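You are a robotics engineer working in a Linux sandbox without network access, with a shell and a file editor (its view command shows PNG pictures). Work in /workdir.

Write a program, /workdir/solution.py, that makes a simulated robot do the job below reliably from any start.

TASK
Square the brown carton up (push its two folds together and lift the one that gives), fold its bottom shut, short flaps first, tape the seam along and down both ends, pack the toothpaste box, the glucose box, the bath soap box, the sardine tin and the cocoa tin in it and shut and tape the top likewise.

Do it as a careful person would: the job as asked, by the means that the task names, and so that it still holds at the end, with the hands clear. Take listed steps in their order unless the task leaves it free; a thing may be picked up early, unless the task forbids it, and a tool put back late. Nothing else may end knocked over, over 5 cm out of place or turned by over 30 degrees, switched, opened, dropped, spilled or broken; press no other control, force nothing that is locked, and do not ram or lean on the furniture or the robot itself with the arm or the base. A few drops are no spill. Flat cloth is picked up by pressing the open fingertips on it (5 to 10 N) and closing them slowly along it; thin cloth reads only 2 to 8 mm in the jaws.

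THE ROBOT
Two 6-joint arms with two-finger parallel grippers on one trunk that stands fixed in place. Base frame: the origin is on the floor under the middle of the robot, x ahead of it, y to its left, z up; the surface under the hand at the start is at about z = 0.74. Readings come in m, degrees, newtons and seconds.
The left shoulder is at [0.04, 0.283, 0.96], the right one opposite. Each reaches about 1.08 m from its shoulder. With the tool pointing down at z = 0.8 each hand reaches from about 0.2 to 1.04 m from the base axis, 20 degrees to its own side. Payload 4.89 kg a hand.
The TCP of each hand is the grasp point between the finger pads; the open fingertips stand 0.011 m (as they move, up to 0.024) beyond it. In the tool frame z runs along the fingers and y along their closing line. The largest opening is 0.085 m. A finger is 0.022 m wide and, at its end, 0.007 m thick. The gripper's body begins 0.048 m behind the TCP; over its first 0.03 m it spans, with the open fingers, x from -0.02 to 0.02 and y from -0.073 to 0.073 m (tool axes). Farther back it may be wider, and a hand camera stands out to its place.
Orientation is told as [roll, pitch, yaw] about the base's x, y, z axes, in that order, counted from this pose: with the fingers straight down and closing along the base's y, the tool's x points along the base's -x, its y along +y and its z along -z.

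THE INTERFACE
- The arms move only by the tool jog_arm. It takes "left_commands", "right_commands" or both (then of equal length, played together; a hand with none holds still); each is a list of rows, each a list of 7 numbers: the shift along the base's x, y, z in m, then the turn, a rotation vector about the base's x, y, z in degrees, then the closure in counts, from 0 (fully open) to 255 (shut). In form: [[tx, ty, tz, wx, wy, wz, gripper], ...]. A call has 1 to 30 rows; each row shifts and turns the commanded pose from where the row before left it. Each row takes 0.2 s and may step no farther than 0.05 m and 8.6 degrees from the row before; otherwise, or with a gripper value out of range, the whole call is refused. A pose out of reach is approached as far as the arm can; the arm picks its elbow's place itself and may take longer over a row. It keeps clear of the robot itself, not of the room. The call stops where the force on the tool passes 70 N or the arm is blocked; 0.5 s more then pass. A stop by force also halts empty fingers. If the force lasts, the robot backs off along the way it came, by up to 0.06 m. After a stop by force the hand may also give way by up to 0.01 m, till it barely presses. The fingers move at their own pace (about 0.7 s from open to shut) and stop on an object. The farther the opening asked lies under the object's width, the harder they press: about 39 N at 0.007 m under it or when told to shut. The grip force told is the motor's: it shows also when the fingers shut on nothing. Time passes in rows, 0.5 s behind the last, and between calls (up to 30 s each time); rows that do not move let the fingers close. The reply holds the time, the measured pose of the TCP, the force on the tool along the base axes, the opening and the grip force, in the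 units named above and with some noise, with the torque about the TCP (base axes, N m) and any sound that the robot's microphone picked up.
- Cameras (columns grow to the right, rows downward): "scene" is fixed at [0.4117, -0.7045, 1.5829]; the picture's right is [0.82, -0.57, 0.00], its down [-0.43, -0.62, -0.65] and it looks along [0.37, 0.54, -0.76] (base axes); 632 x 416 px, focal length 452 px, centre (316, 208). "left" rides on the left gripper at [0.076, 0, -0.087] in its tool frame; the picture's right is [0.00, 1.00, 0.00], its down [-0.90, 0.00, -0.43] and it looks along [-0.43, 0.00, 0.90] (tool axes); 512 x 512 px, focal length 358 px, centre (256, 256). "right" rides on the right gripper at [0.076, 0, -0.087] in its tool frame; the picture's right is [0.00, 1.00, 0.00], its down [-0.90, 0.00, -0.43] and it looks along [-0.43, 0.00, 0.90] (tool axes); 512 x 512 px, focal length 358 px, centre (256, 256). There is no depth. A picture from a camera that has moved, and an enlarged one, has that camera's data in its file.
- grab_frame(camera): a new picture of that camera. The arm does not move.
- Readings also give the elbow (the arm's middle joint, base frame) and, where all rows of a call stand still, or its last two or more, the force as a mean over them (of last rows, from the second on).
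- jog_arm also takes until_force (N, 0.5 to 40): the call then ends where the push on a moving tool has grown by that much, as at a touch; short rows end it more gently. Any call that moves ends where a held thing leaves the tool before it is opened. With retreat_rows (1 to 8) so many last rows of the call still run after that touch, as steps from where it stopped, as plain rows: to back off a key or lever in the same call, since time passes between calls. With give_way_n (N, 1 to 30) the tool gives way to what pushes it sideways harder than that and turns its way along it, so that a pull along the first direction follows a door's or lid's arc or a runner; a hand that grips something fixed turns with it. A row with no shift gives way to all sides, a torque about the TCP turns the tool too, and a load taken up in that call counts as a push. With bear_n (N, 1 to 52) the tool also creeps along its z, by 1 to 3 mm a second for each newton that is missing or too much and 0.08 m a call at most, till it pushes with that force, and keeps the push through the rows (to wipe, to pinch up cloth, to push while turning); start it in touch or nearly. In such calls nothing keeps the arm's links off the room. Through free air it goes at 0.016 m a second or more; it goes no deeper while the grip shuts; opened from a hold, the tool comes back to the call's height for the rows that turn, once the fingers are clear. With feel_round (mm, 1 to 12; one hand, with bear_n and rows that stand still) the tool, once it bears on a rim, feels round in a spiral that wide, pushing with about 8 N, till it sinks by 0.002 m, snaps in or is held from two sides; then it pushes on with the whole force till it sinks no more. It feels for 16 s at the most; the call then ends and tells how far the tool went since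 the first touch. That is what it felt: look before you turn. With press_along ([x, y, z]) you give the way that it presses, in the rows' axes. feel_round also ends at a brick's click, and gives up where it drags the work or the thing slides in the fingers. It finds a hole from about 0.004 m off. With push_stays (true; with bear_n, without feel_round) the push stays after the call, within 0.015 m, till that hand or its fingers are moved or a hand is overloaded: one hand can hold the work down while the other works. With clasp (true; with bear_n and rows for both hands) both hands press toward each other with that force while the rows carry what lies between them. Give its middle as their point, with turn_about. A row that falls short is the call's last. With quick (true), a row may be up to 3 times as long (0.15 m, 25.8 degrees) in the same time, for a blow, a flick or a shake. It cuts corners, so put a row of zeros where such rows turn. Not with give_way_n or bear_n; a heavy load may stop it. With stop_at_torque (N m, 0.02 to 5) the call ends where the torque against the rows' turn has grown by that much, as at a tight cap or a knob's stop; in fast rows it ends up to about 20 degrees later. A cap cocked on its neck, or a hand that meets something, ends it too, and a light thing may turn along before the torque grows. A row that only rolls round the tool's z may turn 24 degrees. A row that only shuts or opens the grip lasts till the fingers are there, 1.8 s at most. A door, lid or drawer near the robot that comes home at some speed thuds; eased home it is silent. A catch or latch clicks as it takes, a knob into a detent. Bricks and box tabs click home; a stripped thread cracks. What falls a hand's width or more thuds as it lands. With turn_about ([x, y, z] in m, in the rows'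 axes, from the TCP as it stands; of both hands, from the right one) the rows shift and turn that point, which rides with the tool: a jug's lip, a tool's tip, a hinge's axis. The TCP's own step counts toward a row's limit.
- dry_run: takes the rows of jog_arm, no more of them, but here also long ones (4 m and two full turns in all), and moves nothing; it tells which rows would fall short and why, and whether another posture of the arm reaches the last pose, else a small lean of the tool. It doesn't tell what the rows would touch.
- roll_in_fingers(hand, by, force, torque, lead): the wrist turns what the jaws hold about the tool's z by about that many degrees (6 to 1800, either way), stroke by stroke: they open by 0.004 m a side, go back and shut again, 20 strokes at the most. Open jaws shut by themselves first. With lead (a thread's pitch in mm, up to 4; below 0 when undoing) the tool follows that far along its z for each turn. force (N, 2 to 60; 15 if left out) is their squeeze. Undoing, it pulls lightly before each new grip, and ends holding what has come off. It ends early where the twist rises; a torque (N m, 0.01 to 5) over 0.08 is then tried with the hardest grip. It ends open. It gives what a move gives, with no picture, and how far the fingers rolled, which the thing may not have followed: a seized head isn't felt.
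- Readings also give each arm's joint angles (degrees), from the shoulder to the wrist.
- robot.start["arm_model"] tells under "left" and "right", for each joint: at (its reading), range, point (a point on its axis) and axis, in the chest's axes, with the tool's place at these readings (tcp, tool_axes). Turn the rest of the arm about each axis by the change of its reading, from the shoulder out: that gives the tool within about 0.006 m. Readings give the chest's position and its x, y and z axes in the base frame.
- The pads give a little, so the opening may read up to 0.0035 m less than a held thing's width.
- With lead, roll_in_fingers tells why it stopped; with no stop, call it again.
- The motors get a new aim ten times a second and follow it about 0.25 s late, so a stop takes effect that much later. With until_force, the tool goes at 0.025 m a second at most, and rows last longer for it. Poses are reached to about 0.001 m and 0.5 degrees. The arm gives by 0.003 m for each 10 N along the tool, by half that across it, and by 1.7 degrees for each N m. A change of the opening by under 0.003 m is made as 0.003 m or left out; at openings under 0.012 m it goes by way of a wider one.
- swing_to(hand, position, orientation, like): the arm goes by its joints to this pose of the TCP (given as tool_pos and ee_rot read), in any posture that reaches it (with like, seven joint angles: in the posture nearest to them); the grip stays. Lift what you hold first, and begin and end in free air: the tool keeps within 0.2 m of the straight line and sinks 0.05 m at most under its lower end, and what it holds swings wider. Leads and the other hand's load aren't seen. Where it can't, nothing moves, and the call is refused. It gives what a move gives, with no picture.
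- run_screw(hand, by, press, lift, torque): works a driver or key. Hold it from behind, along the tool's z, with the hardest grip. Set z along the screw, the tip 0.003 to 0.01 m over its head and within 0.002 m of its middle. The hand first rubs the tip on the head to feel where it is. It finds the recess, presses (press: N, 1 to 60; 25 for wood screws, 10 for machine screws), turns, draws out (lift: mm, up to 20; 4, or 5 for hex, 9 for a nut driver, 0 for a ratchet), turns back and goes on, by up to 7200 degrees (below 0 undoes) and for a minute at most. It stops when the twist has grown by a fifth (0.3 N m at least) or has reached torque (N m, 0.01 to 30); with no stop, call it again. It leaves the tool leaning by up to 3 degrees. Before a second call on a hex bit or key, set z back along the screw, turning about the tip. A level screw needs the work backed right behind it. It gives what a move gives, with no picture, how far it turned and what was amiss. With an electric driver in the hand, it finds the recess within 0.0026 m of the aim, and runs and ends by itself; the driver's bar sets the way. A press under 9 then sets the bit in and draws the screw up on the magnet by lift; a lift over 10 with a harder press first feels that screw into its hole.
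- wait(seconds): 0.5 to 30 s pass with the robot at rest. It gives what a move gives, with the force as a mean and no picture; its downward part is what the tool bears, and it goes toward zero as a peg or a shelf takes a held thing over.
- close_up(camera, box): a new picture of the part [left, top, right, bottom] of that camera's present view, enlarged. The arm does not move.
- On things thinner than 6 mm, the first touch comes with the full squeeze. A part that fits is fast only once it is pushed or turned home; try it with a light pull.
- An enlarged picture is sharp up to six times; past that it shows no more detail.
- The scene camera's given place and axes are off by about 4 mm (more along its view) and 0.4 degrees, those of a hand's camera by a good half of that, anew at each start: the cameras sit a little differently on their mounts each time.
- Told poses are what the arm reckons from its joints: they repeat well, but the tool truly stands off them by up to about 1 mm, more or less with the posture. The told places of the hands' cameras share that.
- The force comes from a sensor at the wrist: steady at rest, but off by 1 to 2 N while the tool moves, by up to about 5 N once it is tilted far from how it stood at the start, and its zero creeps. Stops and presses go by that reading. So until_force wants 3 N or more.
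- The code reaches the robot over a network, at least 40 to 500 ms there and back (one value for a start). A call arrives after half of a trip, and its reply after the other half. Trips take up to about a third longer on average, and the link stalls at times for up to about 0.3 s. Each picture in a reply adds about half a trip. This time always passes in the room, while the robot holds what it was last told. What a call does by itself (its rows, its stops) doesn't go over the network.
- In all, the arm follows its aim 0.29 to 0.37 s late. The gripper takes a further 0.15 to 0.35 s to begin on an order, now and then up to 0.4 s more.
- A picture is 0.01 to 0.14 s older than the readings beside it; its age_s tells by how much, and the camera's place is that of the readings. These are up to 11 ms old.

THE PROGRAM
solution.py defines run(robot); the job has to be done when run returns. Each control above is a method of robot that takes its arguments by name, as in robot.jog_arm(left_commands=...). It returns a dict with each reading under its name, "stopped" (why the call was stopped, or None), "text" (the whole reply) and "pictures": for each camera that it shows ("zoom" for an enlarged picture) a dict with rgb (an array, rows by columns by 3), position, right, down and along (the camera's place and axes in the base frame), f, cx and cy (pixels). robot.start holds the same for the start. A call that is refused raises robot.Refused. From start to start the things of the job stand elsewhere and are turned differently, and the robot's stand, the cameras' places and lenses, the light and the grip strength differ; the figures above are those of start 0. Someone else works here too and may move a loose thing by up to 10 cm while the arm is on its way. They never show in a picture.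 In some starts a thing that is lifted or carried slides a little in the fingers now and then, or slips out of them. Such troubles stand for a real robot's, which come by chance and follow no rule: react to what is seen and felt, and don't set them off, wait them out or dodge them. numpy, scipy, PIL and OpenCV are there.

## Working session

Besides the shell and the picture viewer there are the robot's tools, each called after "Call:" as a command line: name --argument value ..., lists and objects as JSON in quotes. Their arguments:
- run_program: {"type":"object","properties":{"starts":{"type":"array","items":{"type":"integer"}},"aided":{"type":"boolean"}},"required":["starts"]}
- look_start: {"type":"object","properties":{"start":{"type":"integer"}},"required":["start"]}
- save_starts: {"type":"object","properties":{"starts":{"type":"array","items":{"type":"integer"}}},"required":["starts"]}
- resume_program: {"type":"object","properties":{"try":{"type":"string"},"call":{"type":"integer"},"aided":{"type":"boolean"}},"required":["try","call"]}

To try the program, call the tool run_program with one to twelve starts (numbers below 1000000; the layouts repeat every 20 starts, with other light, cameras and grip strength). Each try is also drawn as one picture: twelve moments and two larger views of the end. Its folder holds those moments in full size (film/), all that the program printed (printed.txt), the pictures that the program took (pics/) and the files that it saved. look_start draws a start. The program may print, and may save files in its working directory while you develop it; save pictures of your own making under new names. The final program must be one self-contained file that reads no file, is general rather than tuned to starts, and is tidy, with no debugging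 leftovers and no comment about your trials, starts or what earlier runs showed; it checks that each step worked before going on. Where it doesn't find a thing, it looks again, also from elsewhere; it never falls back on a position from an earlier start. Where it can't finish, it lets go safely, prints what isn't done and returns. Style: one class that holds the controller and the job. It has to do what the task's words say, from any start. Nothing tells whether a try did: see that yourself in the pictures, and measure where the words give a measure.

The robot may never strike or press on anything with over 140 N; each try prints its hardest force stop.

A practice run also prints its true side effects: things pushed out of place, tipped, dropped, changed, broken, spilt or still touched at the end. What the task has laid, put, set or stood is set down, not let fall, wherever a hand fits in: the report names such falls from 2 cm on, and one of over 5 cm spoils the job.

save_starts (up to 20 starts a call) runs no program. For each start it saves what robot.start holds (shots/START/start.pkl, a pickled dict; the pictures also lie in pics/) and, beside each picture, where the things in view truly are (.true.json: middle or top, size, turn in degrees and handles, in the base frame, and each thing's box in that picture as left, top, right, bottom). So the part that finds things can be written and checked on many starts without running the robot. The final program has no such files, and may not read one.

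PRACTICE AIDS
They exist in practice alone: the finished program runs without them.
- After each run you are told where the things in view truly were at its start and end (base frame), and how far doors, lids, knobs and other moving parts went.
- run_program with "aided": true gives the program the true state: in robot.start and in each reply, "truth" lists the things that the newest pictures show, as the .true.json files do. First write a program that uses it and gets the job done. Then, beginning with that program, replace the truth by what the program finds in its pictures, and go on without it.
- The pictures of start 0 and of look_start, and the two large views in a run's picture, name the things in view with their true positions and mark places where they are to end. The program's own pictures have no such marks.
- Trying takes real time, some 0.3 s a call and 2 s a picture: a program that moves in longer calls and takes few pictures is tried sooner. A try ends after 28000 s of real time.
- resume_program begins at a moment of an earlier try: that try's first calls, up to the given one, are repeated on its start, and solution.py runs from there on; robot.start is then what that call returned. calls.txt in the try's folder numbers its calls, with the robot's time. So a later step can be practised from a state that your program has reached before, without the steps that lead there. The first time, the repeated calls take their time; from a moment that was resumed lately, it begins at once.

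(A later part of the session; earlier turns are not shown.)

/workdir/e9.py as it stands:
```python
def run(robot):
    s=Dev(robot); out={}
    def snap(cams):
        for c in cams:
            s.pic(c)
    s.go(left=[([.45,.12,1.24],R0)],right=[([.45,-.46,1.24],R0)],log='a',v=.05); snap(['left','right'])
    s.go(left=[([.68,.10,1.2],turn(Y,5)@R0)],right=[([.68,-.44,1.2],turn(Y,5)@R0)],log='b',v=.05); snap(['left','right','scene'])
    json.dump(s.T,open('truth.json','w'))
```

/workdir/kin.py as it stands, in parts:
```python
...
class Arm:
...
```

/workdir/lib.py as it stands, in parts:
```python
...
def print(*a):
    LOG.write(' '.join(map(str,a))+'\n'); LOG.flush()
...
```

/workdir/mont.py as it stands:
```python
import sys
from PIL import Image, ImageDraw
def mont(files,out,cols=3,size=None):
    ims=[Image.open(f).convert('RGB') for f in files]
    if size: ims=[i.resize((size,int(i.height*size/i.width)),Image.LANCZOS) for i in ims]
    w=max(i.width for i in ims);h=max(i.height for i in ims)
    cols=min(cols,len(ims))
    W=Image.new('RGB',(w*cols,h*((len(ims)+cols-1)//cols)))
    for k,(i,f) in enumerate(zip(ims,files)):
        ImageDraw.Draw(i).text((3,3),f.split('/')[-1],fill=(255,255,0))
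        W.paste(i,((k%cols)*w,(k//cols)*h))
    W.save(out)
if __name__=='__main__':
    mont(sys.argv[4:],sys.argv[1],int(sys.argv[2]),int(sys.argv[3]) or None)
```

Call:
run_program --starts '[0,1,2,3,4,5,6,7,8,9]' --aided true

```text
start 0: the program ran to its end; ended at 6 s after 7 calls; force stops 0; side effects: none; picture: runs/017_start0/film.png
truly, at the start (base frame, m): brown carton middle [0.796, -0.198, 0.742], turned -94.0 degrees; toothpaste box middle [0.631, 0.265, 0.757], turned -163.0 degrees; brown carton inside top [0.751, -0.195, 0.828], turned -94.0 degrees; glucose box middle [0.604, 0.146, 0.76], turned 138.0 degrees; bath soap box middle [0.756, 0.022, 0.756], turned 104.0 degrees; sardine tin middle [0.952, 0.068, 0.753], turned 103.0 degrees; cocoa tin middle [0.582, -0.067, 0.762], turned -87.0 degrees; brown carton front bottom flap middle [0.702, -0.192, 0.742], turned to 0.0 degrees (shut 90.0, open 0.0); brown carton left bottom flap middle [0.708, -0.157, 0.749], turned to 0.0 degrees (shut 90.0, open 0.0); brown carton back bottom flap middle [0.69, -0.361, 0.752], turned to 0.0 degrees (shut 90.0, open 0.0); brown carton right bottom flap middle [0.691, -0.396, 0.745], turned to -0.0 degrees (shut 90.0, open 0.0); brown carton left wall middle [0.798, -0.163, 0.749], turned to 2.0 degrees (shut 90.0, open 0.0); brown carton back wall middle [0.784, -0.368, 0.752], turned to 178.0 degrees (shut 90.0, open 0.0)
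truly, at the end (base frame, m): brown carton middle [0.796, -0.198, 0.742], turned -94.0 degrees; toothpaste box middle [0.631, 0.265, 0.757], turned -163.0 degrees; brown carton inside top [0.751, -0.195, 0.828], turned -94.0 degrees; glucose box middle [0.604, 0.146, 0.76], turned 138.0 degrees; bath soap box middle [0.756, 0.022, 0.756], turned 104.0 degrees; sardine tin middle [0.952, 0.068, 0.753], turned 103.0 degrees; cocoa tin middle [0.582, -0.067, 0.762], turned -87.0 degrees
truly, parts that move: brown carton front bottom flap turns from 90 (shut) to 0 (open) degrees: 0 at the start, 0 to 0 on the way, 0 at the end; brown carton left bottom flap turns from 90 (shut) to 0 (open) degrees: 0 at the start, 0 to 0 on the way, 0 at the end; brown carton back bottom flap turns from 90 (shut) to 0 (open) degrees: 0 at the start, 0 to 0 on the way, 0 at the end; brown carton right bottom flap turns from 90 (shut) to 0 (open) degrees: -0 at the start, -0 to -0 on the way, -0 at the end; brown carton left wall turns from 90 (shut) to 0 (open) degrees: 2 at the start, 2 to 2 on the way, 2 at the end; brown carton back wall turns from 90 (shut) to 0 (open) degrees: 178 at the start, 178 to 178 on the way, 178 at the end

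start 1: the program ran to its end; ended at 6 s after 7 calls; force stops 0; side effects: none; picture: runs/017_start1/film.png
truly, at the start (base frame, m): toothpaste box middle [0.752, 0.077, 0.757], turned 65.0 degrees; brown carton inside top [0.675, -0.13, 0.828], turned -114.0 degrees; glucose box middle [0.894, 0.135, 0.76], turned 95.0 degrees; bath soap box middle [0.552, 0.206, 0.756], turned -96.0 degrees; sardine tin middle [0.725, 0.209, 0.753], turned -8.0 degrees; cocoa tin middle [0.592, 0.072, 0.762], turned -26.0 degrees; brown carton back bottom flap middle [0.562, -0.265, 0.752], turned to 0.0 degrees (shut 90.0, open 0.0); brown carton right bottom flap middle [0.551, -0.299, 0.745], turned to -0.0 degrees (shut 90.0, open 0.0); brown carton front bottom flap middle [0.63, -0.11, 0.742], turned to 0.0 degrees (shut 90.0, open 0.0); brown carton left bottom flap middle [0.648, -0.079, 0.749], turned to 0.0 degrees (shut 90.0, open 0.0); brown carton back wall middle [0.648, -0.303, 0.752], turned to 178.0 degrees (shut 90.0, open 0.0); brown carton right wall middle [0.634, -0.335, 0.745], turned to 2.0 degrees (shut 90.0, open 0.0); brown carton left wall middle [0.73, -0.115, 0.749], turned to 2.0 degrees (shut 90.0, open 0.0); brown carton back top flap middle [0.734, -0.341, 0.752], turned to 0.0 degrees (shut 90.0, open 0.0); brown carton right top flap middle [0.716, -0.371, 0.745], turned to -0.0 degrees (shut 90.0, open 0.0); brown carton front top flap middle [0.802, -0.185, 0.742], turned to 0.0 degrees (shut 90.0, open 0.0)
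truly, at the end (base frame, m): brown carton middle [0.716, -0.148, 0.742], turned -114.0 degrees; toothpaste box middle [0.752, 0.077, 0.757], turned 65.0 degrees; brown carton inside top [0.675, -0.13, 0.828], turned -114.0 degrees; glucose box middle [0.894, 0.135, 0.76], turned 95.0 degrees; bath soap box middle [0.552, 0.206, 0.756], turned -96.0 degrees; sardine tin middle [0.725, 0.209, 0.753], turned -8.0 degrees; cocoa tin middle [0.592, 0.072, 0.762], turned -26.0 degrees
truly, parts that move: brown carton back bottom flap turns from 90 (shut) to 0 (open) degrees: 0 at the start, 0 to 0 on the way, 0 at the end; brown carton right bottom flap turns from 90 (shut) to 0 (open) degrees: -0 at the start, -0 to -0 on the way, -0 at the end; brown carton front bottom flap turns from 90 (shut) to 0 (open) degrees: 0 at the start, 0 to 0 on the way, 0 at the end; brown carton left bottom flap turns from 90 (shut) to 0 (open) degrees: 0 at the start, 0 to 0 on the way, 0 at the end; brown carton back wall turns from 90 (shut) to 0 (open) degrees: 178 at the start, 178 to 178 on the way, 178 at the end; brown carton right wall turns from 90 (shut) to 0 (open) degrees: 2 at the start, 2 to 2 on the way, 2 at the end; brown carton left wall turns from 90 (shut) to 0 (open) degrees: 2 at the start, 2 to 2 on the way, 2 at the end; brown carton back top flap turns from 90 (shut) to 0 (open) degrees: 0 at the start, 0 to 0 on the way, 0 at the end

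start 2: the program ran to its end; ended at 5 s after 7 calls; force stops 0; side effects: none; picture: runs/017_start2/film.png
truly, at the start (base frame, m): brown carton middle [0.532, -0.261, 0.742], turned -97.0 degrees; toothpaste box middle [0.693, 0.116, 0.757], turned -11.0 degrees; brown carton inside top [0.488, -0.255, 0.828], turned -97.0 degrees; glucose box middle [0.687, -0.085, 0.76], turned -41.0 degrees; bath soap box middle [0.502, -0.07, 0.756], turned -82.0 degrees; sardine tin middle [0.466, 0.06, 0.753], turned -57.0 degrees; cocoa tin middle [0.585, -0.065, 0.762], turned -73.0 degrees; brown carton back wall middle [0.512, -0.429, 0.752], turned to 178.0 degrees (shut 90.0, open 0.0); brown carton back top flap middle [0.605, -0.441, 0.752], turned to 0.0 degrees (shut 90.0, open 0.0); brown carton back bottom flap middle [0.419, -0.418, 0.752], turned to 0.0 degrees (shut 90.0, open 0.0); brown carton front top flap middle [0.625, -0.272, 0.742], turned to 0.0 degrees (shut 90.0, open 0.0); brown carton front bottom flap middle [0.439, -0.249, 0.742], turned to 0.0 degrees (shut 90.0, open 0.0); brown carton left wall middle [0.536, -0.226, 0.749], turned to 2.0 degrees (shut 90.0, open 0.0); brown carton left top flap middle [0.626, -0.237, 0.749], turned to 0.0 degrees (shut 90.0, open 0.0); brown carton left bottom flap middle [0.447, -0.215, 0.749], turned to 0.0 degrees (shut 90.0, open 0.0); red tape gun middle [0.611, -0.732, 0.769], turned 11.0 degrees
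truly, at the end (base frame, m): brown carton middle [0.532, -0.261, 0.742], turned -97.0 degrees; toothpaste box middle [0.693, 0.116, 0.757], turned -11.0 degrees; brown carton inside top [0.488, -0.255, 0.828], turned -97.0 degrees; glucose box middle [0.687, -0.085, 0.76], turned -41.0 degrees; bath soap box middle [0.502, -0.07, 0.756], turned -82.0 degrees; sardine tin middle [0.466, 0.06, 0.753], turned -57.0 degrees; cocoa tin middle [0.585, -0.065, 0.762], turned -73.0 degrees; carton leaflet middle [0.854, -0.399, 0.873], turned -89.0 degrees
truly, parts that move: brown carton back wall turns from 90 (shut) to 0 (open) degrees: 178 at the start, 178 to 178 on the way, 178 at the end; brown carton back top flap turns from 90 (shut) to 0 (open) degrees: 0 at the start, 0 to 0 on the way, 0 at the end; brown carton back bottom flap turns from 90 (shut) to 0 (open) degrees: 0 at the start, 0 to 0 on the way, 0 at the end; brown carton front top flap turns from 90 (shut) to 0 (open) degrees: 0 at the start, 0 to 0 on the way, 0 at the end; brown carton front bottom flap turns from 90 (shut) to 0 (open) degrees: 0 at the start, 0 to 0 on the way, 0 at the end; brown carton left wall turns from 90 (shut) to 0 (open) degrees: 2 at the start, 2 to 2 on the way, 2 at the end; brown carton left top flap turns from 90 (shut) to 0 (open) degrees: 0 at the start, 0 to 0 on the way, 0 at the end; brown carton left bottom flap turns from 90 (shut) to 0 (open) degrees: 0 at the start, 0 to 0 on the way, 0 at the end

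start 3: the program ran to its end; ended at 6 s after 7 calls; force stops 0; side effects: none; picture: runs/017_start3/film.png
truly, at the start (base frame, m): brown carton middle [0.642, -0.214, 0.742], turned -86.0 degrees; toothpaste box middle [0.7, 0.159, 0.757], turned -20.0 degrees; brown carton inside top [0.598, -0.217, 0.828], turned -86.0 degrees; glucose box middle [0.635, -0.016, 0.76], turned -37.0 degrees; bath soap box middle [0.513, -0.024, 0.756], turned 120.0 degrees; sardine tin middle [0.525, 0.12, 0.753], turned -135.0 degrees; cocoa tin middle [0.769, -0.032, 0.762], turned 43.0 degrees; brown carton back wall middle [0.655, -0.383, 0.752], turned to 178.0 degrees (shut 90.0, open 0.0); brown carton back top flap middle [0.748, -0.376, 0.752], turned to 0.0 degrees (shut 90.0, open 0.0); brown carton back bottom flap middle [0.561, -0.39, 0.752], turned to 0.0 degrees (shut 90.0, open 0.0); red tape gun middle [0.628, -0.581, 0.769], turned 23.0 degrees; brown carton front top flap middle [0.736, -0.207, 0.742], turned to 0.0 degrees (shut 90.0, open 0.0); brown carton front bottom flap middle [0.549, -0.221, 0.742], turned to 0.0 degrees (shut 90.0, open 0.0); brown carton left wall middle [0.64, -0.179, 0.749], turned to 2.0 degrees (shut 90.0, open 0.0); brown carton left top flap middle [0.729, -0.172, 0.749], turned to 0.0 degrees (shut 90.0, open 0.0); brown carton left bottom flap middle [0.55, -0.185, 0.749], turned to 0.0 degrees (shut 90.0, open 0.0)
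truly, at the end (base frame, m): brown carton middle [0.642, -0.214, 0.742], turned -86.0 degrees; toothpaste box middle [0.7, 0.159, 0.757], turned -20.0 degrees; brown carton inside top [0.598, -0.217, 0.828], turned -86.0 degrees; glucose box middle [0.635, -0.016, 0.76], turned -37.0 degrees; bath soap box middle [0.513, -0.024, 0.756], turned 120.0 degrees; sardine tin middle [0.525, 0.12, 0.753], turned -135.0 degrees; cocoa tin middle [0.769, -0.032, 0.762], turned 43.0 degrees
truly, parts that move: brown carton back wall turns from 90 (shut) to 0 (open) degrees: 178 at the start, 178 to 178 on the way, 178 at the end; brown carton back top flap turns from 90 (shut) to 0 (open) degrees: 0 at the start, 0 to 0 on the way, 0 at the end; brown carton back bottom flap turns from 90 (shut) to 0 (open) degrees: 0 at the start, 0 to 0 on the way, 0 at the end; brown carton front top flap turns from 90 (shut) to 0 (open) degrees: 0 at the start, 0 to 0 on the way, 0 at the end; brown carton front bottom flap turns from 90 (shut) to 0 (open) degrees: 0 at the start, 0 to 0 on the way, 0 at the end; brown carton left wall turns from 90 (shut) to 0 (open) degrees: 2 at the start, 2 to 2 on the way, 2 at the end; brown carton left top flap turns from 90 (shut) to 0 (open) degrees: 0 at the start, 0 to 0 on the way, 0 at the end; brown carton left bottom flap turns from 90 (shut) to 0 (open) degrees: 0 at the start, 0 to 0 on the way, 0 at the end

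start 4: the program ran to its end; ended at 8 s after 7 calls; force stops 0; side effects: none; picture: runs/017_start4/film.png
truly, at the start (base frame, m): brown carton middle [0.591, -0.106, 0.742], turned -84.0 degrees; toothpaste box middle [0.76, 0.178, 0.757], turned 24.0 degrees; brown carton inside top [0.547, -0.11, 0.828], turned -84.0 degrees; glucose box middle [0.616, 0.089, 0.76], turned -85.0 degrees; bath soap box middle [0.471, 0.086, 0.756], turned -92.0 degrees; sardine tin middle [0.599, 0.212, 0.753], turned 177.0 degrees; cocoa tin middle [0.474, 0.183, 0.762], turned 74.0 degrees; brown carton back bottom flap middle [0.516, -0.284, 0.752], turned to 0.0 degrees (shut 90.0, open 0.0); brown carton back wall middle [0.609, -0.275, 0.752], turned to 178.0 degrees (shut 90.0, open 0.0); brown carton back top flap middle [0.702, -0.265, 0.752], turned to 0.0 degrees (shut 90.0, open 0.0); brown carton front bottom flap middle [0.498, -0.115, 0.742], turned to 0.0 degrees (shut 90.0, open 0.0); brown carton left bottom flap middle [0.498, -0.08, 0.749], turned to 0.0 degrees (shut 90.0, open 0.0); brown carton left wall middle [0.588, -0.071, 0.749], turned to 2.0 degrees (shut 90.0, open 0.0); brown carton front top flap middle [0.685, -0.096, 0.742], turned to 0.0 degrees (shut 90.0, open 0.0); brown carton left top flap middle [0.677, -0.061, 0.749], turned to 0.0 degrees (shut 90.0, open 0.0); red tape gun middle [0.6, -0.56, 0.769], turned 32.0 degrees
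truly, at the end (base frame, m): brown carton middle [0.591, -0.106, 0.742], turned -84.0 degrees; toothpaste box middle [0.76, 0.178, 0.757], turned 24.0 degrees; brown carton inside top [0.547, -0.11, 0.828], turned -84.0 degrees; glucose box middle [0.616, 0.089, 0.76], turned -85.0 degrees; bath soap box middle [0.471, 0.086, 0.756], turned -92.0 degrees; sardine tin middle [0.599, 0.212, 0.753], turned 177.0 degrees; cocoa tin middle [0.474, 0.183, 0.762], turned 74.0 degrees; red tape gun middle [0.6, -0.56, 0.769], turned 32.0 degrees
truly, parts that move: brown carton back bottom flap turns from 90 (shut) to 0 (open) degrees: 0 at the start, 0 to 0 on the way, 0 at the end; brown carton back wall turns from 90 (shut) to 0 (open) degrees: 178 at the start, 178 to 178 on the way, 178 at the end; brown carton back top flap turns from 90 (shut) to 0 (open) degrees: 0 at the start, 0 to 0 on the way, 0 at the end; brown carton front bottom flap turns from 90 (shut) to 0 (open) degrees: 0 at the start, 0 to 0 on the way, 0 at the end; brown carton left bottom flap turns from 90 (shut) to 0 (open) degrees: 0 at the start, 0 to 0 on the way, 0 at the end; brown carton left wall turns from 90 (shut) to 0 (open) degrees: 2 at the start, 2 to 2 on the way, 2 at the end; brown carton front top flap turns from 90 (shut) to 0 (open) degrees: 0 at the start, 0 to 0 on the way, 0 at the end; brown carton left top flap turns from 90 (shut) to 0 (open) degrees: 0 at the start, 0 to 0 on the way, 0 at the end

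start 5: the program ran to its end; ended at 9 s after 7 calls; force stops 0; side effects: none; picture: runs/017_start5/film.png
truly, at the start (base frame, m): brown carton middle [0.605, -0.084, 0.742], turned -96.0 degrees; toothpaste box middle [0.817, 0.091, 0.757], turned -117.0 degrees; brown carton inside top [0.56, -0.079, 0.828], turned -96.0 degrees; glucose box middle [0.559, 0.183, 0.76], turned 179.0 degrees; bath soap box middle [0.685, 0.106, 0.756], turned 135.0 degrees; sardine tin middle [0.643, 0.306, 0.753], turned 87.0 degrees; cocoa tin middle [0.87, 0.222, 0.762], turned -102.0 degrees; brown carton back wall middle [0.588, -0.253, 0.752], turned to 178.0 degrees (shut 90.0, open 0.0); brown carton back bottom flap middle [0.495, -0.243, 0.752], turned to 0.0 degrees (shut 90.0, open 0.0); brown carton left wall middle [0.608, -0.049, 0.749], turned to 2.0 degrees (shut 90.0, open 0.0); brown carton front bottom flap middle [0.511, -0.074, 0.742], turned to 0.0 degrees (shut 90.0, open 0.0); brown carton left bottom flap middle [0.519, -0.04, 0.749], turned to 0.0 degrees (shut 90.0, open 0.0); brown carton back top flap middle [0.681, -0.262, 0.752], turned to 0.0 degrees (shut 90.0, open 0.0); brown carton front top flap middle [0.698, -0.093, 0.742], turned to 0.0 degrees (shut 90.0, open 0.0); brown carton left top flap middle [0.698, -0.058, 0.749], turned to 0.0 degrees (shut 90.0, open 0.0)
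truly, at the end (base frame, m): brown carton middle [0.605, -0.084, 0.742], turned -96.0 degrees; toothpaste box middle [0.817, 0.091, 0.757], turned -117.0 degrees; brown carton inside top [0.56, -0.079, 0.828], turned -96.0 degrees; glucose box middle [0.559, 0.183, 0.76], turned 179.0 degrees; bath soap box middle [0.685, 0.106, 0.756], turned 135.0 degrees; sardine tin middle [0.643, 0.306, 0.753], turned 87.0 degrees; cocoa tin middle [0.87, 0.222, 0.762], turned -102.0 degrees
truly, parts that move: brown carton back wall turns from 90 (shut) to 0 (open) degrees: 178 at the start, 178 to 178 on the way, 178 at the end; brown carton back bottom flap turns from 90 (shut) to 0 (open) degrees: 0 at the start, 0 to 0 on the way, 0 at the end; brown carton left wall turns from 90 (shut) to 0 (open) degrees: 2 at the start, 2 to 2 on the way, 2 at the end; brown carton front bottom flap turns from 90 (shut) to 0 (open) degrees: 0 at the start, 0 to 0 on the way, 0 at the end; brown carton left bottom flap turns from 90 (shut) to 0 (open) degrees: 0 at the start, 0 to 0 on the way, 0 at the end; brown carton back top flap turns from 90 (shut) to 0 (open) degrees: 0 at the start, 0 to 0 on the way, 0 at the end; brown carton front top flap turns from 90 (shut) to 0 (open) degrees: 0 at the start, 0 to 0 on the way, 0 at the end; brown carton left top flap turns from 90 (shut) to 0 (open) degrees: 0 at the start, 0 to 0 on the way, 0 at the end

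start 6: the program ran to its end; ended at 6 s after 7 calls; force stops 0; side effects: none; picture: runs/017_start6/film.png
truly, at the start (base frame, m): toothpaste box middle [0.917, 0.096, 0.757], turned 170.0 degrees; brown carton inside top [0.657, -0.009, 0.828], turned -118.0 degrees; glucose box middle [0.819, 0.224, 0.76], turned -19.0 degrees; bath soap box middle [0.637, 0.195, 0.756], turned -3.0 degrees; sardine tin middle [0.687, 0.303, 0.753], turned -66.0 degrees; cocoa tin middle [0.52, 0.155, 0.762], turned -112.0 degrees; brown carton back bottom flap middle [0.534, -0.136, 0.752], turned to 0.0 degrees (shut 90.0, open 0.0); brown carton back wall middle [0.617, -0.18, 0.752], turned to 178.0 degrees (shut 90.0, open 0.0); brown carton back top flap middle [0.7, -0.224, 0.752], turned to 0.0 degrees (shut 90.0, open 0.0); brown carton front bottom flap middle [0.613, 0.014, 0.742], turned to 0.0 degrees (shut 90.0, open 0.0); brown carton left bottom flap middle [0.633, 0.043, 0.749], turned to 0.0 degrees (shut 90.0, open 0.0); brown carton left wall middle [0.713, 0.001, 0.749], turned to 2.0 degrees (shut 90.0, open 0.0); brown carton front top flap middle [0.779, -0.074, 0.742], turned to 0.0 degrees (shut 90.0, open 0.0); brown carton left top flap middle [0.792, -0.041, 0.749], turned to 0.0 degrees (shut 90.0, open 0.0)
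truly, at the end (base frame, m): toothpaste box middle [0.917, 0.096, 0.757], turned 170.0 degrees; brown carton inside top [0.657, -0.009, 0.828], turned -118.0 degrees; glucose box middle [0.819, 0.224, 0.76], turned -19.0 degrees; bath soap box middle [0.637, 0.195, 0.756], turned -3.0 degrees; sardine tin middle [0.687, 0.303, 0.753], turned -66.0 degrees; cocoa tin middle [0.52, 0.155, 0.762], turned -112.0 degrees; red tape gun middle [0.725, -0.53, 0.769], turned -2.0 degrees
truly, parts that move: brown carton back bottom flap turns from 90 (shut) to 0 (open) degrees: 0 at the start, 0 to 0 on the way, 0 at the end; brown carton back wall turns from 90 (shut) to 0 (open) degrees: 178 at the start, 178 to 178 on the way, 178 at the end; brown carton back top flap turns from 90 (shut) to 0 (open) degrees: 0 at the start, 0 to 0 on the way, 0 at the end; brown carton front bottom flap turns from 90 (shut) to 0 (open) degrees: 0 at the start, 0 to 0 on the way, 0 at the end; brown carton left bottom flap turns from 90 (shut) to 0 (open) degrees: 0 at the start, 0 to 0 on the way, 0 at the end; brown carton left wall turns from 90 (shut) to 0 (open) degrees: 2 at the start, 2 to 2 on the way, 2 at the end; brown carton front top flap turns from 90 (shut) to 0 (open) degrees: 0 at the start, 0 to 0 on the way, 0 at the end; brown carton left top flap turns from 90 (shut) to 0 (open) degrees: 0 at the start, 0 to 0 on the way, 0 at the end

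start 7: the program ran to its end; ended at 6 s after 7 calls; force stops 0; side effects: none; picture: runs/017_start7/film.png
truly, at the start (base frame, m): brown carton middle [0.61, -0.265, 0.742], turned -90.0 degrees; toothpaste box middle [0.79, 0.049, 0.757], turned -100.0 degrees; brown carton inside top [0.565, -0.265, 0.828], turned -90.0 degrees; glucose box middle [0.561, -0.033, 0.76], turned 63.0 degrees; bath soap box middle [0.789, -0.092, 0.756], turned -105.0 degrees; sardine tin middle [0.673, 0.141, 0.753], turned 118.0 degrees; cocoa tin middle [0.467, 0.069, 0.762], turned 11.0 degrees; brown carton back bottom flap middle [0.516, -0.435, 0.752], turned to 0.0 degrees (shut 90.0, open 0.0); brown carton right bottom flap middle [0.52, -0.47, 0.745], turned to -0.0 degrees (shut 90.0, open 0.0); brown carton back wall middle [0.61, -0.435, 0.752], turned to 178.0 degrees (shut 90.0, open 0.0); brown carton front bottom flap middle [0.516, -0.265, 0.742], turned to 0.0 degrees (shut 90.0, open 0.0); brown carton left bottom flap middle [0.52, -0.23, 0.749], turned to 0.0 degrees (shut 90.0, open 0.0); brown carton back top flap middle [0.704, -0.435, 0.752], turned to 0.0 degrees (shut 90.0, open 0.0); brown carton left wall middle [0.61, -0.23, 0.749], turned to 2.0 degrees (shut 90.0, open 0.0); brown carton left top flap middle [0.7, -0.23, 0.749], turned to 0.0 degrees (shut 90.0, open 0.0); brown carton front top flap middle [0.704, -0.265, 0.742], turned to 0.0 degrees (shut 90.0, open 0.0)
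truly, at the end (base frame, m): brown carton middle [0.61, -0.265, 0.742], turned -90.0 degrees; toothpaste box middle [0.79, 0.049, 0.757], turned -100.0 degrees; brown carton inside top [0.565, -0.265, 0.828], turned -90.0 degrees; glucose box middle [0.561, -0.033, 0.76], turned 63.0 degrees; bath soap box middle [0.789, -0.092, 0.756], turned -105.0 degrees; sardine tin middle [0.673, 0.141, 0.753], turned 118.0 degrees; cocoa tin middle [0.467, 0.069, 0.762], turned 11.0 degrees; brown carton back top flap middle [0.704, -0.435, 0.752], turned to 0.0 degrees (shut 90.0, open 0.0)
truly, parts that move: brown carton back bottom flap turns from 90 (shut) to 0 (open) degrees: 0 at the start, 0 to 0 on the way, 0 at the end; brown carton right bottom flap turns from 90 (shut) to 0 (open) degrees: -0 at the start, -0 to -0 on the way, -0 at the end; brown carton back wall turns from 90 (shut) to 0 (open) degrees: 178 at the start, 178 to 178 on the way, 178 at the end; brown carton front bottom flap turns from 90 (shut) to 0 (open) degrees: 0 at the start, 0 to 0 on the way, 0 at the end; brown carton left bottom flap turns from 90 (shut) to 0 (open) degrees: 0 at the start, 0 to 0 on the way, 0 at the end; brown carton back top flap turns from 90 (shut) to 0 (open) degrees: 0 at the start, 0 to 0 on the way, 0 at the end; brown carton left wall turns from 90 (shut) to 0 (open) degrees: 2 at the start, 2 to 2 on the way, 2 at the end; brown carton left top flap turns from 90 (shut) to 0 (open) degrees: 0 at the start, 0 to 0 on the way, 0 at the end

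start 8: the program ran to its end; ended at 5 s after 7 calls; force stops 0; side effects: none; picture: runs/017_start8/film.png
truly, at the start (base frame, m): brown carton middle [0.779, -0.161, 0.742], turned -77.0 degrees; toothpaste box middle [0.887, 0.098, 0.757], turned 68.0 degrees; brown carton inside top [0.735, -0.171, 0.828], turned -77.0 degrees; glucose box middle [0.657, 0.17, 0.76], turned -101.0 degrees; bath soap box middle [0.677, 0.035, 0.756], turned 152.0 degrees; sardine tin middle [0.781, 0.223, 0.753], turned 75.0 degrees; cocoa tin middle [0.792, 0.116, 0.762], turned -1.0 degrees; brown carton back bottom flap middle [0.725, -0.347, 0.752], turned to 0.0 degrees (shut 90.0, open 0.0); brown carton front bottom flap middle [0.687, -0.182, 0.742], turned to 0.0 degrees (shut 90.0, open 0.0); brown carton left bottom flap middle [0.683, -0.147, 0.749], turned to 0.0 degrees (shut 90.0, open 0.0); brown carton right bottom flap middle [0.737, -0.381, 0.745], turned to -0.0 degrees (shut 90.0, open 0.0); brown carton back wall middle [0.817, -0.326, 0.752], turned to 178.0 degrees (shut 90.0, open 0.0); brown carton left wall middle [0.771, -0.127, 0.749], turned to 2.0 degrees (shut 90.0, open 0.0); red tape gun middle [0.729, -0.545, 0.769], turned 26.0 degrees; brown carton back top flap middle [0.908, -0.305, 0.752], turned to 0.0 degrees (shut 90.0, open 0.0); brown carton front top flap middle [0.87, -0.14, 0.742], turned to 0.0 degrees (shut 90.0, open 0.0)
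truly, at the end (base frame, m): brown carton middle [0.779, -0.161, 0.742], turned -77.0 degrees; toothpaste box middle [0.887, 0.098, 0.757], turned 68.0 degrees; brown carton inside top [0.735, -0.171, 0.828], turned -77.0 degrees; glucose box middle [0.657, 0.17, 0.76], turned -101.0 degrees; bath soap box middle [0.677, 0.035, 0.756], turned 152.0 degrees; sardine tin middle [0.781, 0.223, 0.753], turned 75.0 degrees; cocoa tin middle [0.792, 0.116, 0.762], turned -1.0 degrees; red tape gun middle [0.729, -0.545, 0.769], turned 26.0 degrees
truly, parts that move: brown carton back bottom flap turns from 90 (shut) to 0 (open) degrees: 0 at the start, 0 to 0 on the way, 0 at the end; brown carton front bottom flap turns from 90 (shut) to 0 (open) degrees: 0 at the start, 0 to 0 on the way, 0 at the end; brown carton left bottom flap turns from 90 (shut) to 0 (open) degrees: 0 at the start, 0 to 0 on the way, 0 at the end; brown carton right bottom flap turns from 90 (shut) to 0 (open) degrees: -0 at the start, -0 to -0 on the way, -0 at the end; brown carton back wall turns from 90 (shut) to 0 (open) degrees: 178 at the start, 178 to 178 on the way, 178 at the end; brown carton left wall turns from 90 (shut) to 0 (open) degrees: 2 at the start, 2 to 2 on the way, 2 at the end; brown carton back top flap turns from 90 (shut) to 0 (open) degrees: 0 at the start, 0 to 0 on the way, 0 at the end; brown carton front top flap turns from 90 (shut) to 0 (open) degrees: 0 at the start, 0 to 0 on the way, 0 at the end

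start 9: the program ran to its end; ended at 5 s after 7 calls; force stops 0; side effects: none; picture: runs/017_start9/film.png
truly, at the start (base frame, m): brown carton middle [0.566, -0.118, 0.742], turned -81.0 degrees; toothpaste box middle [0.529, 0.235, 0.757], turned -52.0 degrees; brown carton inside top [0.522, -0.126, 0.828], turned -81.0 degrees; glucose box middle [0.731, 0.033, 0.76], turned 16.0 degrees; bath soap box middle [0.596, 0.069, 0.756], turned -11.0 degrees; sardine tin middle [0.865, 0.173, 0.753], turned -117.0 degrees; cocoa tin middle [0.727, 0.286, 0.762], turned -174.0 degrees; brown carton back wall middle [0.593, -0.286, 0.752], turned to 178.0 degrees (shut 90.0, open 0.0); brown carton back top flap middle [0.686, -0.271, 0.752], turned to 0.0 degrees (shut 90.0, open 0.0); brown carton back bottom flap middle [0.501, -0.301, 0.752], turned to 0.0 degrees (shut 90.0, open 0.0); brown carton left wall middle [0.56, -0.084, 0.749], turned to 2.0 degrees (shut 90.0, open 0.0); brown carton front top flap middle [0.659, -0.103, 0.742], turned to 0.0 degrees (shut 90.0, open 0.0); brown carton left top flap middle [0.649, -0.069, 0.749], turned to 0.0 degrees (shut 90.0, open 0.0); brown carton front bottom flap middle [0.473, -0.134, 0.742], turned to 0.0 degrees (shut 90.0, open 0.0); brown carton left bottom flap middle [0.471, -0.098, 0.749], turned to 0.0 degrees (shut 90.0, open 0.0); red tape gun middle [0.691, -0.532, 0.769], turned 22.0 degrees
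truly, at the end (base frame, m): brown carton middle [0.566, -0.118, 0.742], turned -81.0 degrees; toothpaste box middle [0.529, 0.235, 0.757], turned -52.0 degrees; brown carton inside top [0.522, -0.126, 0.828], turned -81.0 degrees; glucose box middle [0.731, 0.033, 0.76], turned 16.0 degrees; bath soap box middle [0.596, 0.069, 0.756], turned -11.0 degrees; sardine tin middle [0.865, 0.173, 0.753], turned -117.0 degrees; cocoa tin middle [0.727, 0.286, 0.762], turned -174.0 degrees; red tape gun middle [0.691, -0.532, 0.769], turned 22.0 degrees
truly, parts that move: brown carton back wall turns from 90 (shut) to 0 (open) degrees: 178 at the start, 178 to 178 on the way, 178 at the end; brown carton back top flap turns from 90 (shut) to 0 (open) degrees: 0 at the start, 0 to 0 on the way, 0 at the end; brown carton back bottom flap turns from 90 (shut) to 0 (open) degrees: 0 at the start, 0 to 0 on the way, 0 at the end; brown carton left wall turns from 90 (shut) to 0 (open) degrees: 2 at the start, 2 to 2 on the way, 2 at the end; brown carton front top flap turns from 90 (shut) to 0 (open) degrees: 0 at the start, 0 to 0 on the way, 0 at the end; brown carton left top flap turns from 90 (shut) to 0 (open) degrees: 0 at the start, 0 to 0 on the way, 0 at the end; brown carton front bottom flap turns from 90 (shut) to 0 (open) degrees: 0 at the start, 0 to 0 on the way, 0 at the end; brown carton left bottom flap turns from 90 (shut) to 0 (open) degrees: 0 at the start, 0 to 0 on the way, 0 at the end
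```

```bash
cd /workdir; for i in 0 1 2 3 4 5 6 7 8 9; do stat -c '%y %n' runs/017_start$i/log.txt runs/017_start$i/film.png | cut -c12-19,36-; done | paste - -; ls runs/017_start0/pics; python3 mont.py tmp/m.png 4 450 runs/017_start{0,2,6}/pics/00[1-9]_{left,right}.png
```

```text
10:12:55 runs/017_start0/log.txt	00:00:00 runs/017_start0/film.png
10:12:54 runs/017_start1/log.txt	00:00:00 runs/017_start1/film.png
10:13:50 runs/017_start2/log.txt	00:00:00 runs/017_start2/film.png
10:12:56 runs/017_start3/log.txt	00:00:00 runs/017_start3/film.png
10:14:40 runs/017_start4/log.txt	00:00:00 runs/017_start4/film.png
10:13:54 runs/017_start5/log.txt	00:00:00 runs/017_start5/film.png
10:13:49 runs/017_start6/log.txt	00:00:00 runs/017_start6/film.png
10:12:59 runs/017_start7/log.txt	00:00:00 runs/017_start7/film.png
10:14:37 runs/017_start8/log.txt	00:00:00 runs/017_start8/film.png
10:13:59 runs/017_start9/log.txt	00:00:00 runs/017_start9/film.png
000_left.json
000_left.png
000_right.json
000_right.png
000_scene.json
000_scene.png
002_left.json
002_left.png
003_right.json
003_right.png
006_left.json
006_left.png
007_right.json
007_right.png
008_scene.json
008_scene.png
```

View /workdir/tmp/m.png

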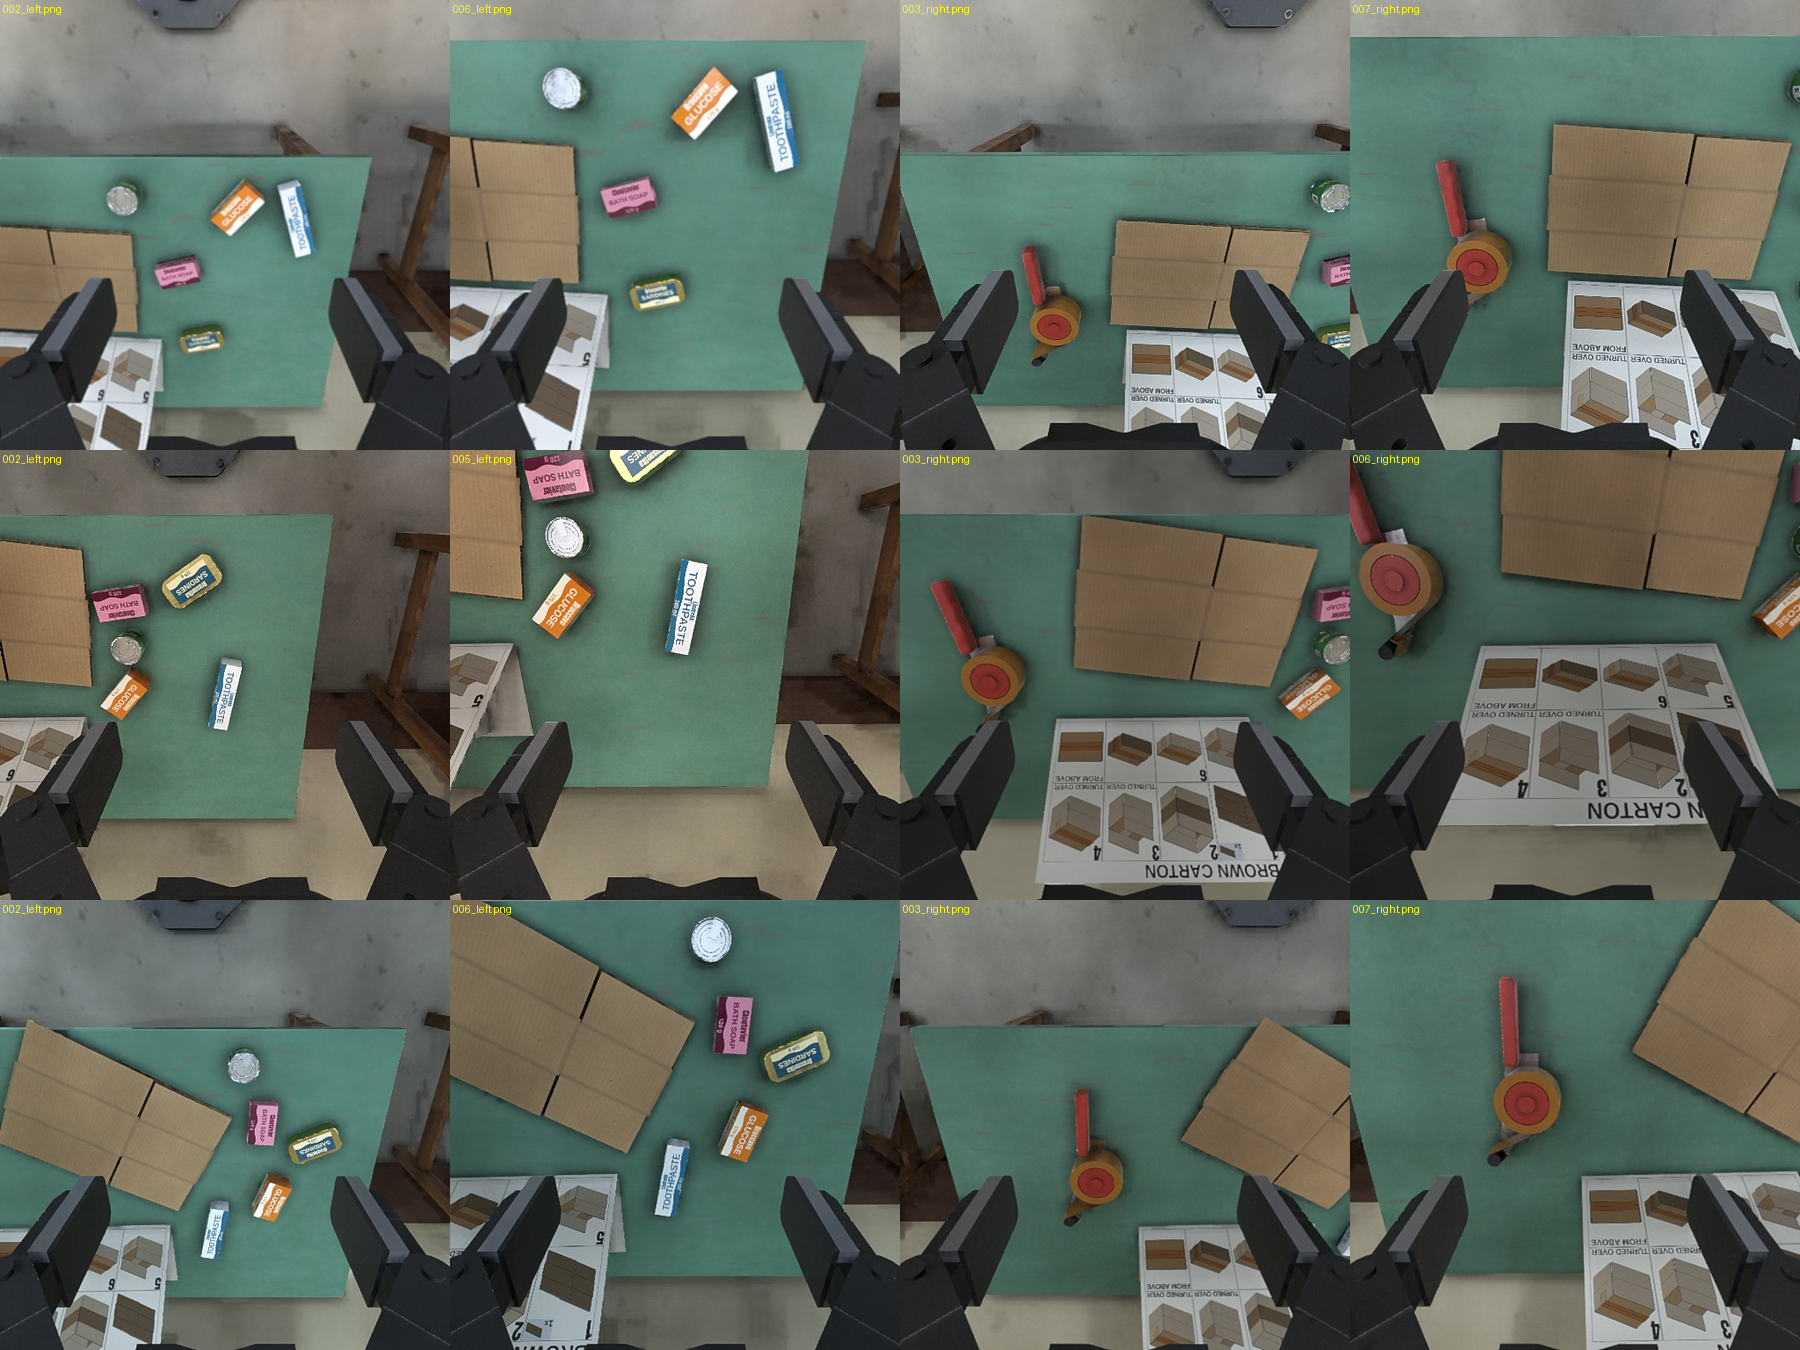

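```bash
cd /workdir
python3 - <<'E'
from kin import *
for h in('left','right'):
    a=Arm(h); print(h,a.q0,a.rng.tolist()); print(a.P); print(a.A); print(a.t)
E
sed -n '138,158p' runs/016_start7/calls.txt | cut -c1-150
```

```text
left [  8.34   9.11  96.42 105.72  89.94   8.36] [[-170.0, 170.0], [-95.0, 112.0], [2.0, 164.0], [-66.0, 273.0], [-170.0, 170.0], [-175.0, 175.0]]
[[0.06  0.42  0.96 ]
 [0.04  0.283 0.96 ]
 [0.126 0.403 1.38 ]
 [0.499 0.348 1.275]
 [0.481 0.223 1.275]
 [0.58  0.208 1.175]]
[[ 0.     0.    -1.   ]
 [ 0.145  0.989  0.   ]
 [ 0.145  0.989  0.   ]
 [-0.145 -0.989  0.   ]
 [ 0.989 -0.145  0.003]
 [-0.003  0.001  1.   ]]
[0.581 0.208 1.033]
right [  8.47  -0.57 100.26  99.7   89.96   8.51] [[-170.0, 170.0], [-95.0, 112.0], [2.0, 164.0], [-66.0, 273.0], [-170.0, 170.0], [-175.0, 175.0]]
[[ 0.06  -0.42   0.96 ]
 [ 0.04  -0.283  0.96 ]
 [ 0.055 -0.414  1.385]
 [ 0.437 -0.357  1.319]
 [ 0.418 -0.231  1.319]
 [ 0.517 -0.216  1.219]]
[[ 0.     0.     1.   ]
 [-0.147  0.989  0.   ]
 [-0.147  0.989  0.   ]
 [ 0.147 -0.989  0.   ]
 [-0.989 -0.147 -0.   ]
 [ 0.     0.001 -1.   ]]
[ 0.517 -0.216  1.077]
```

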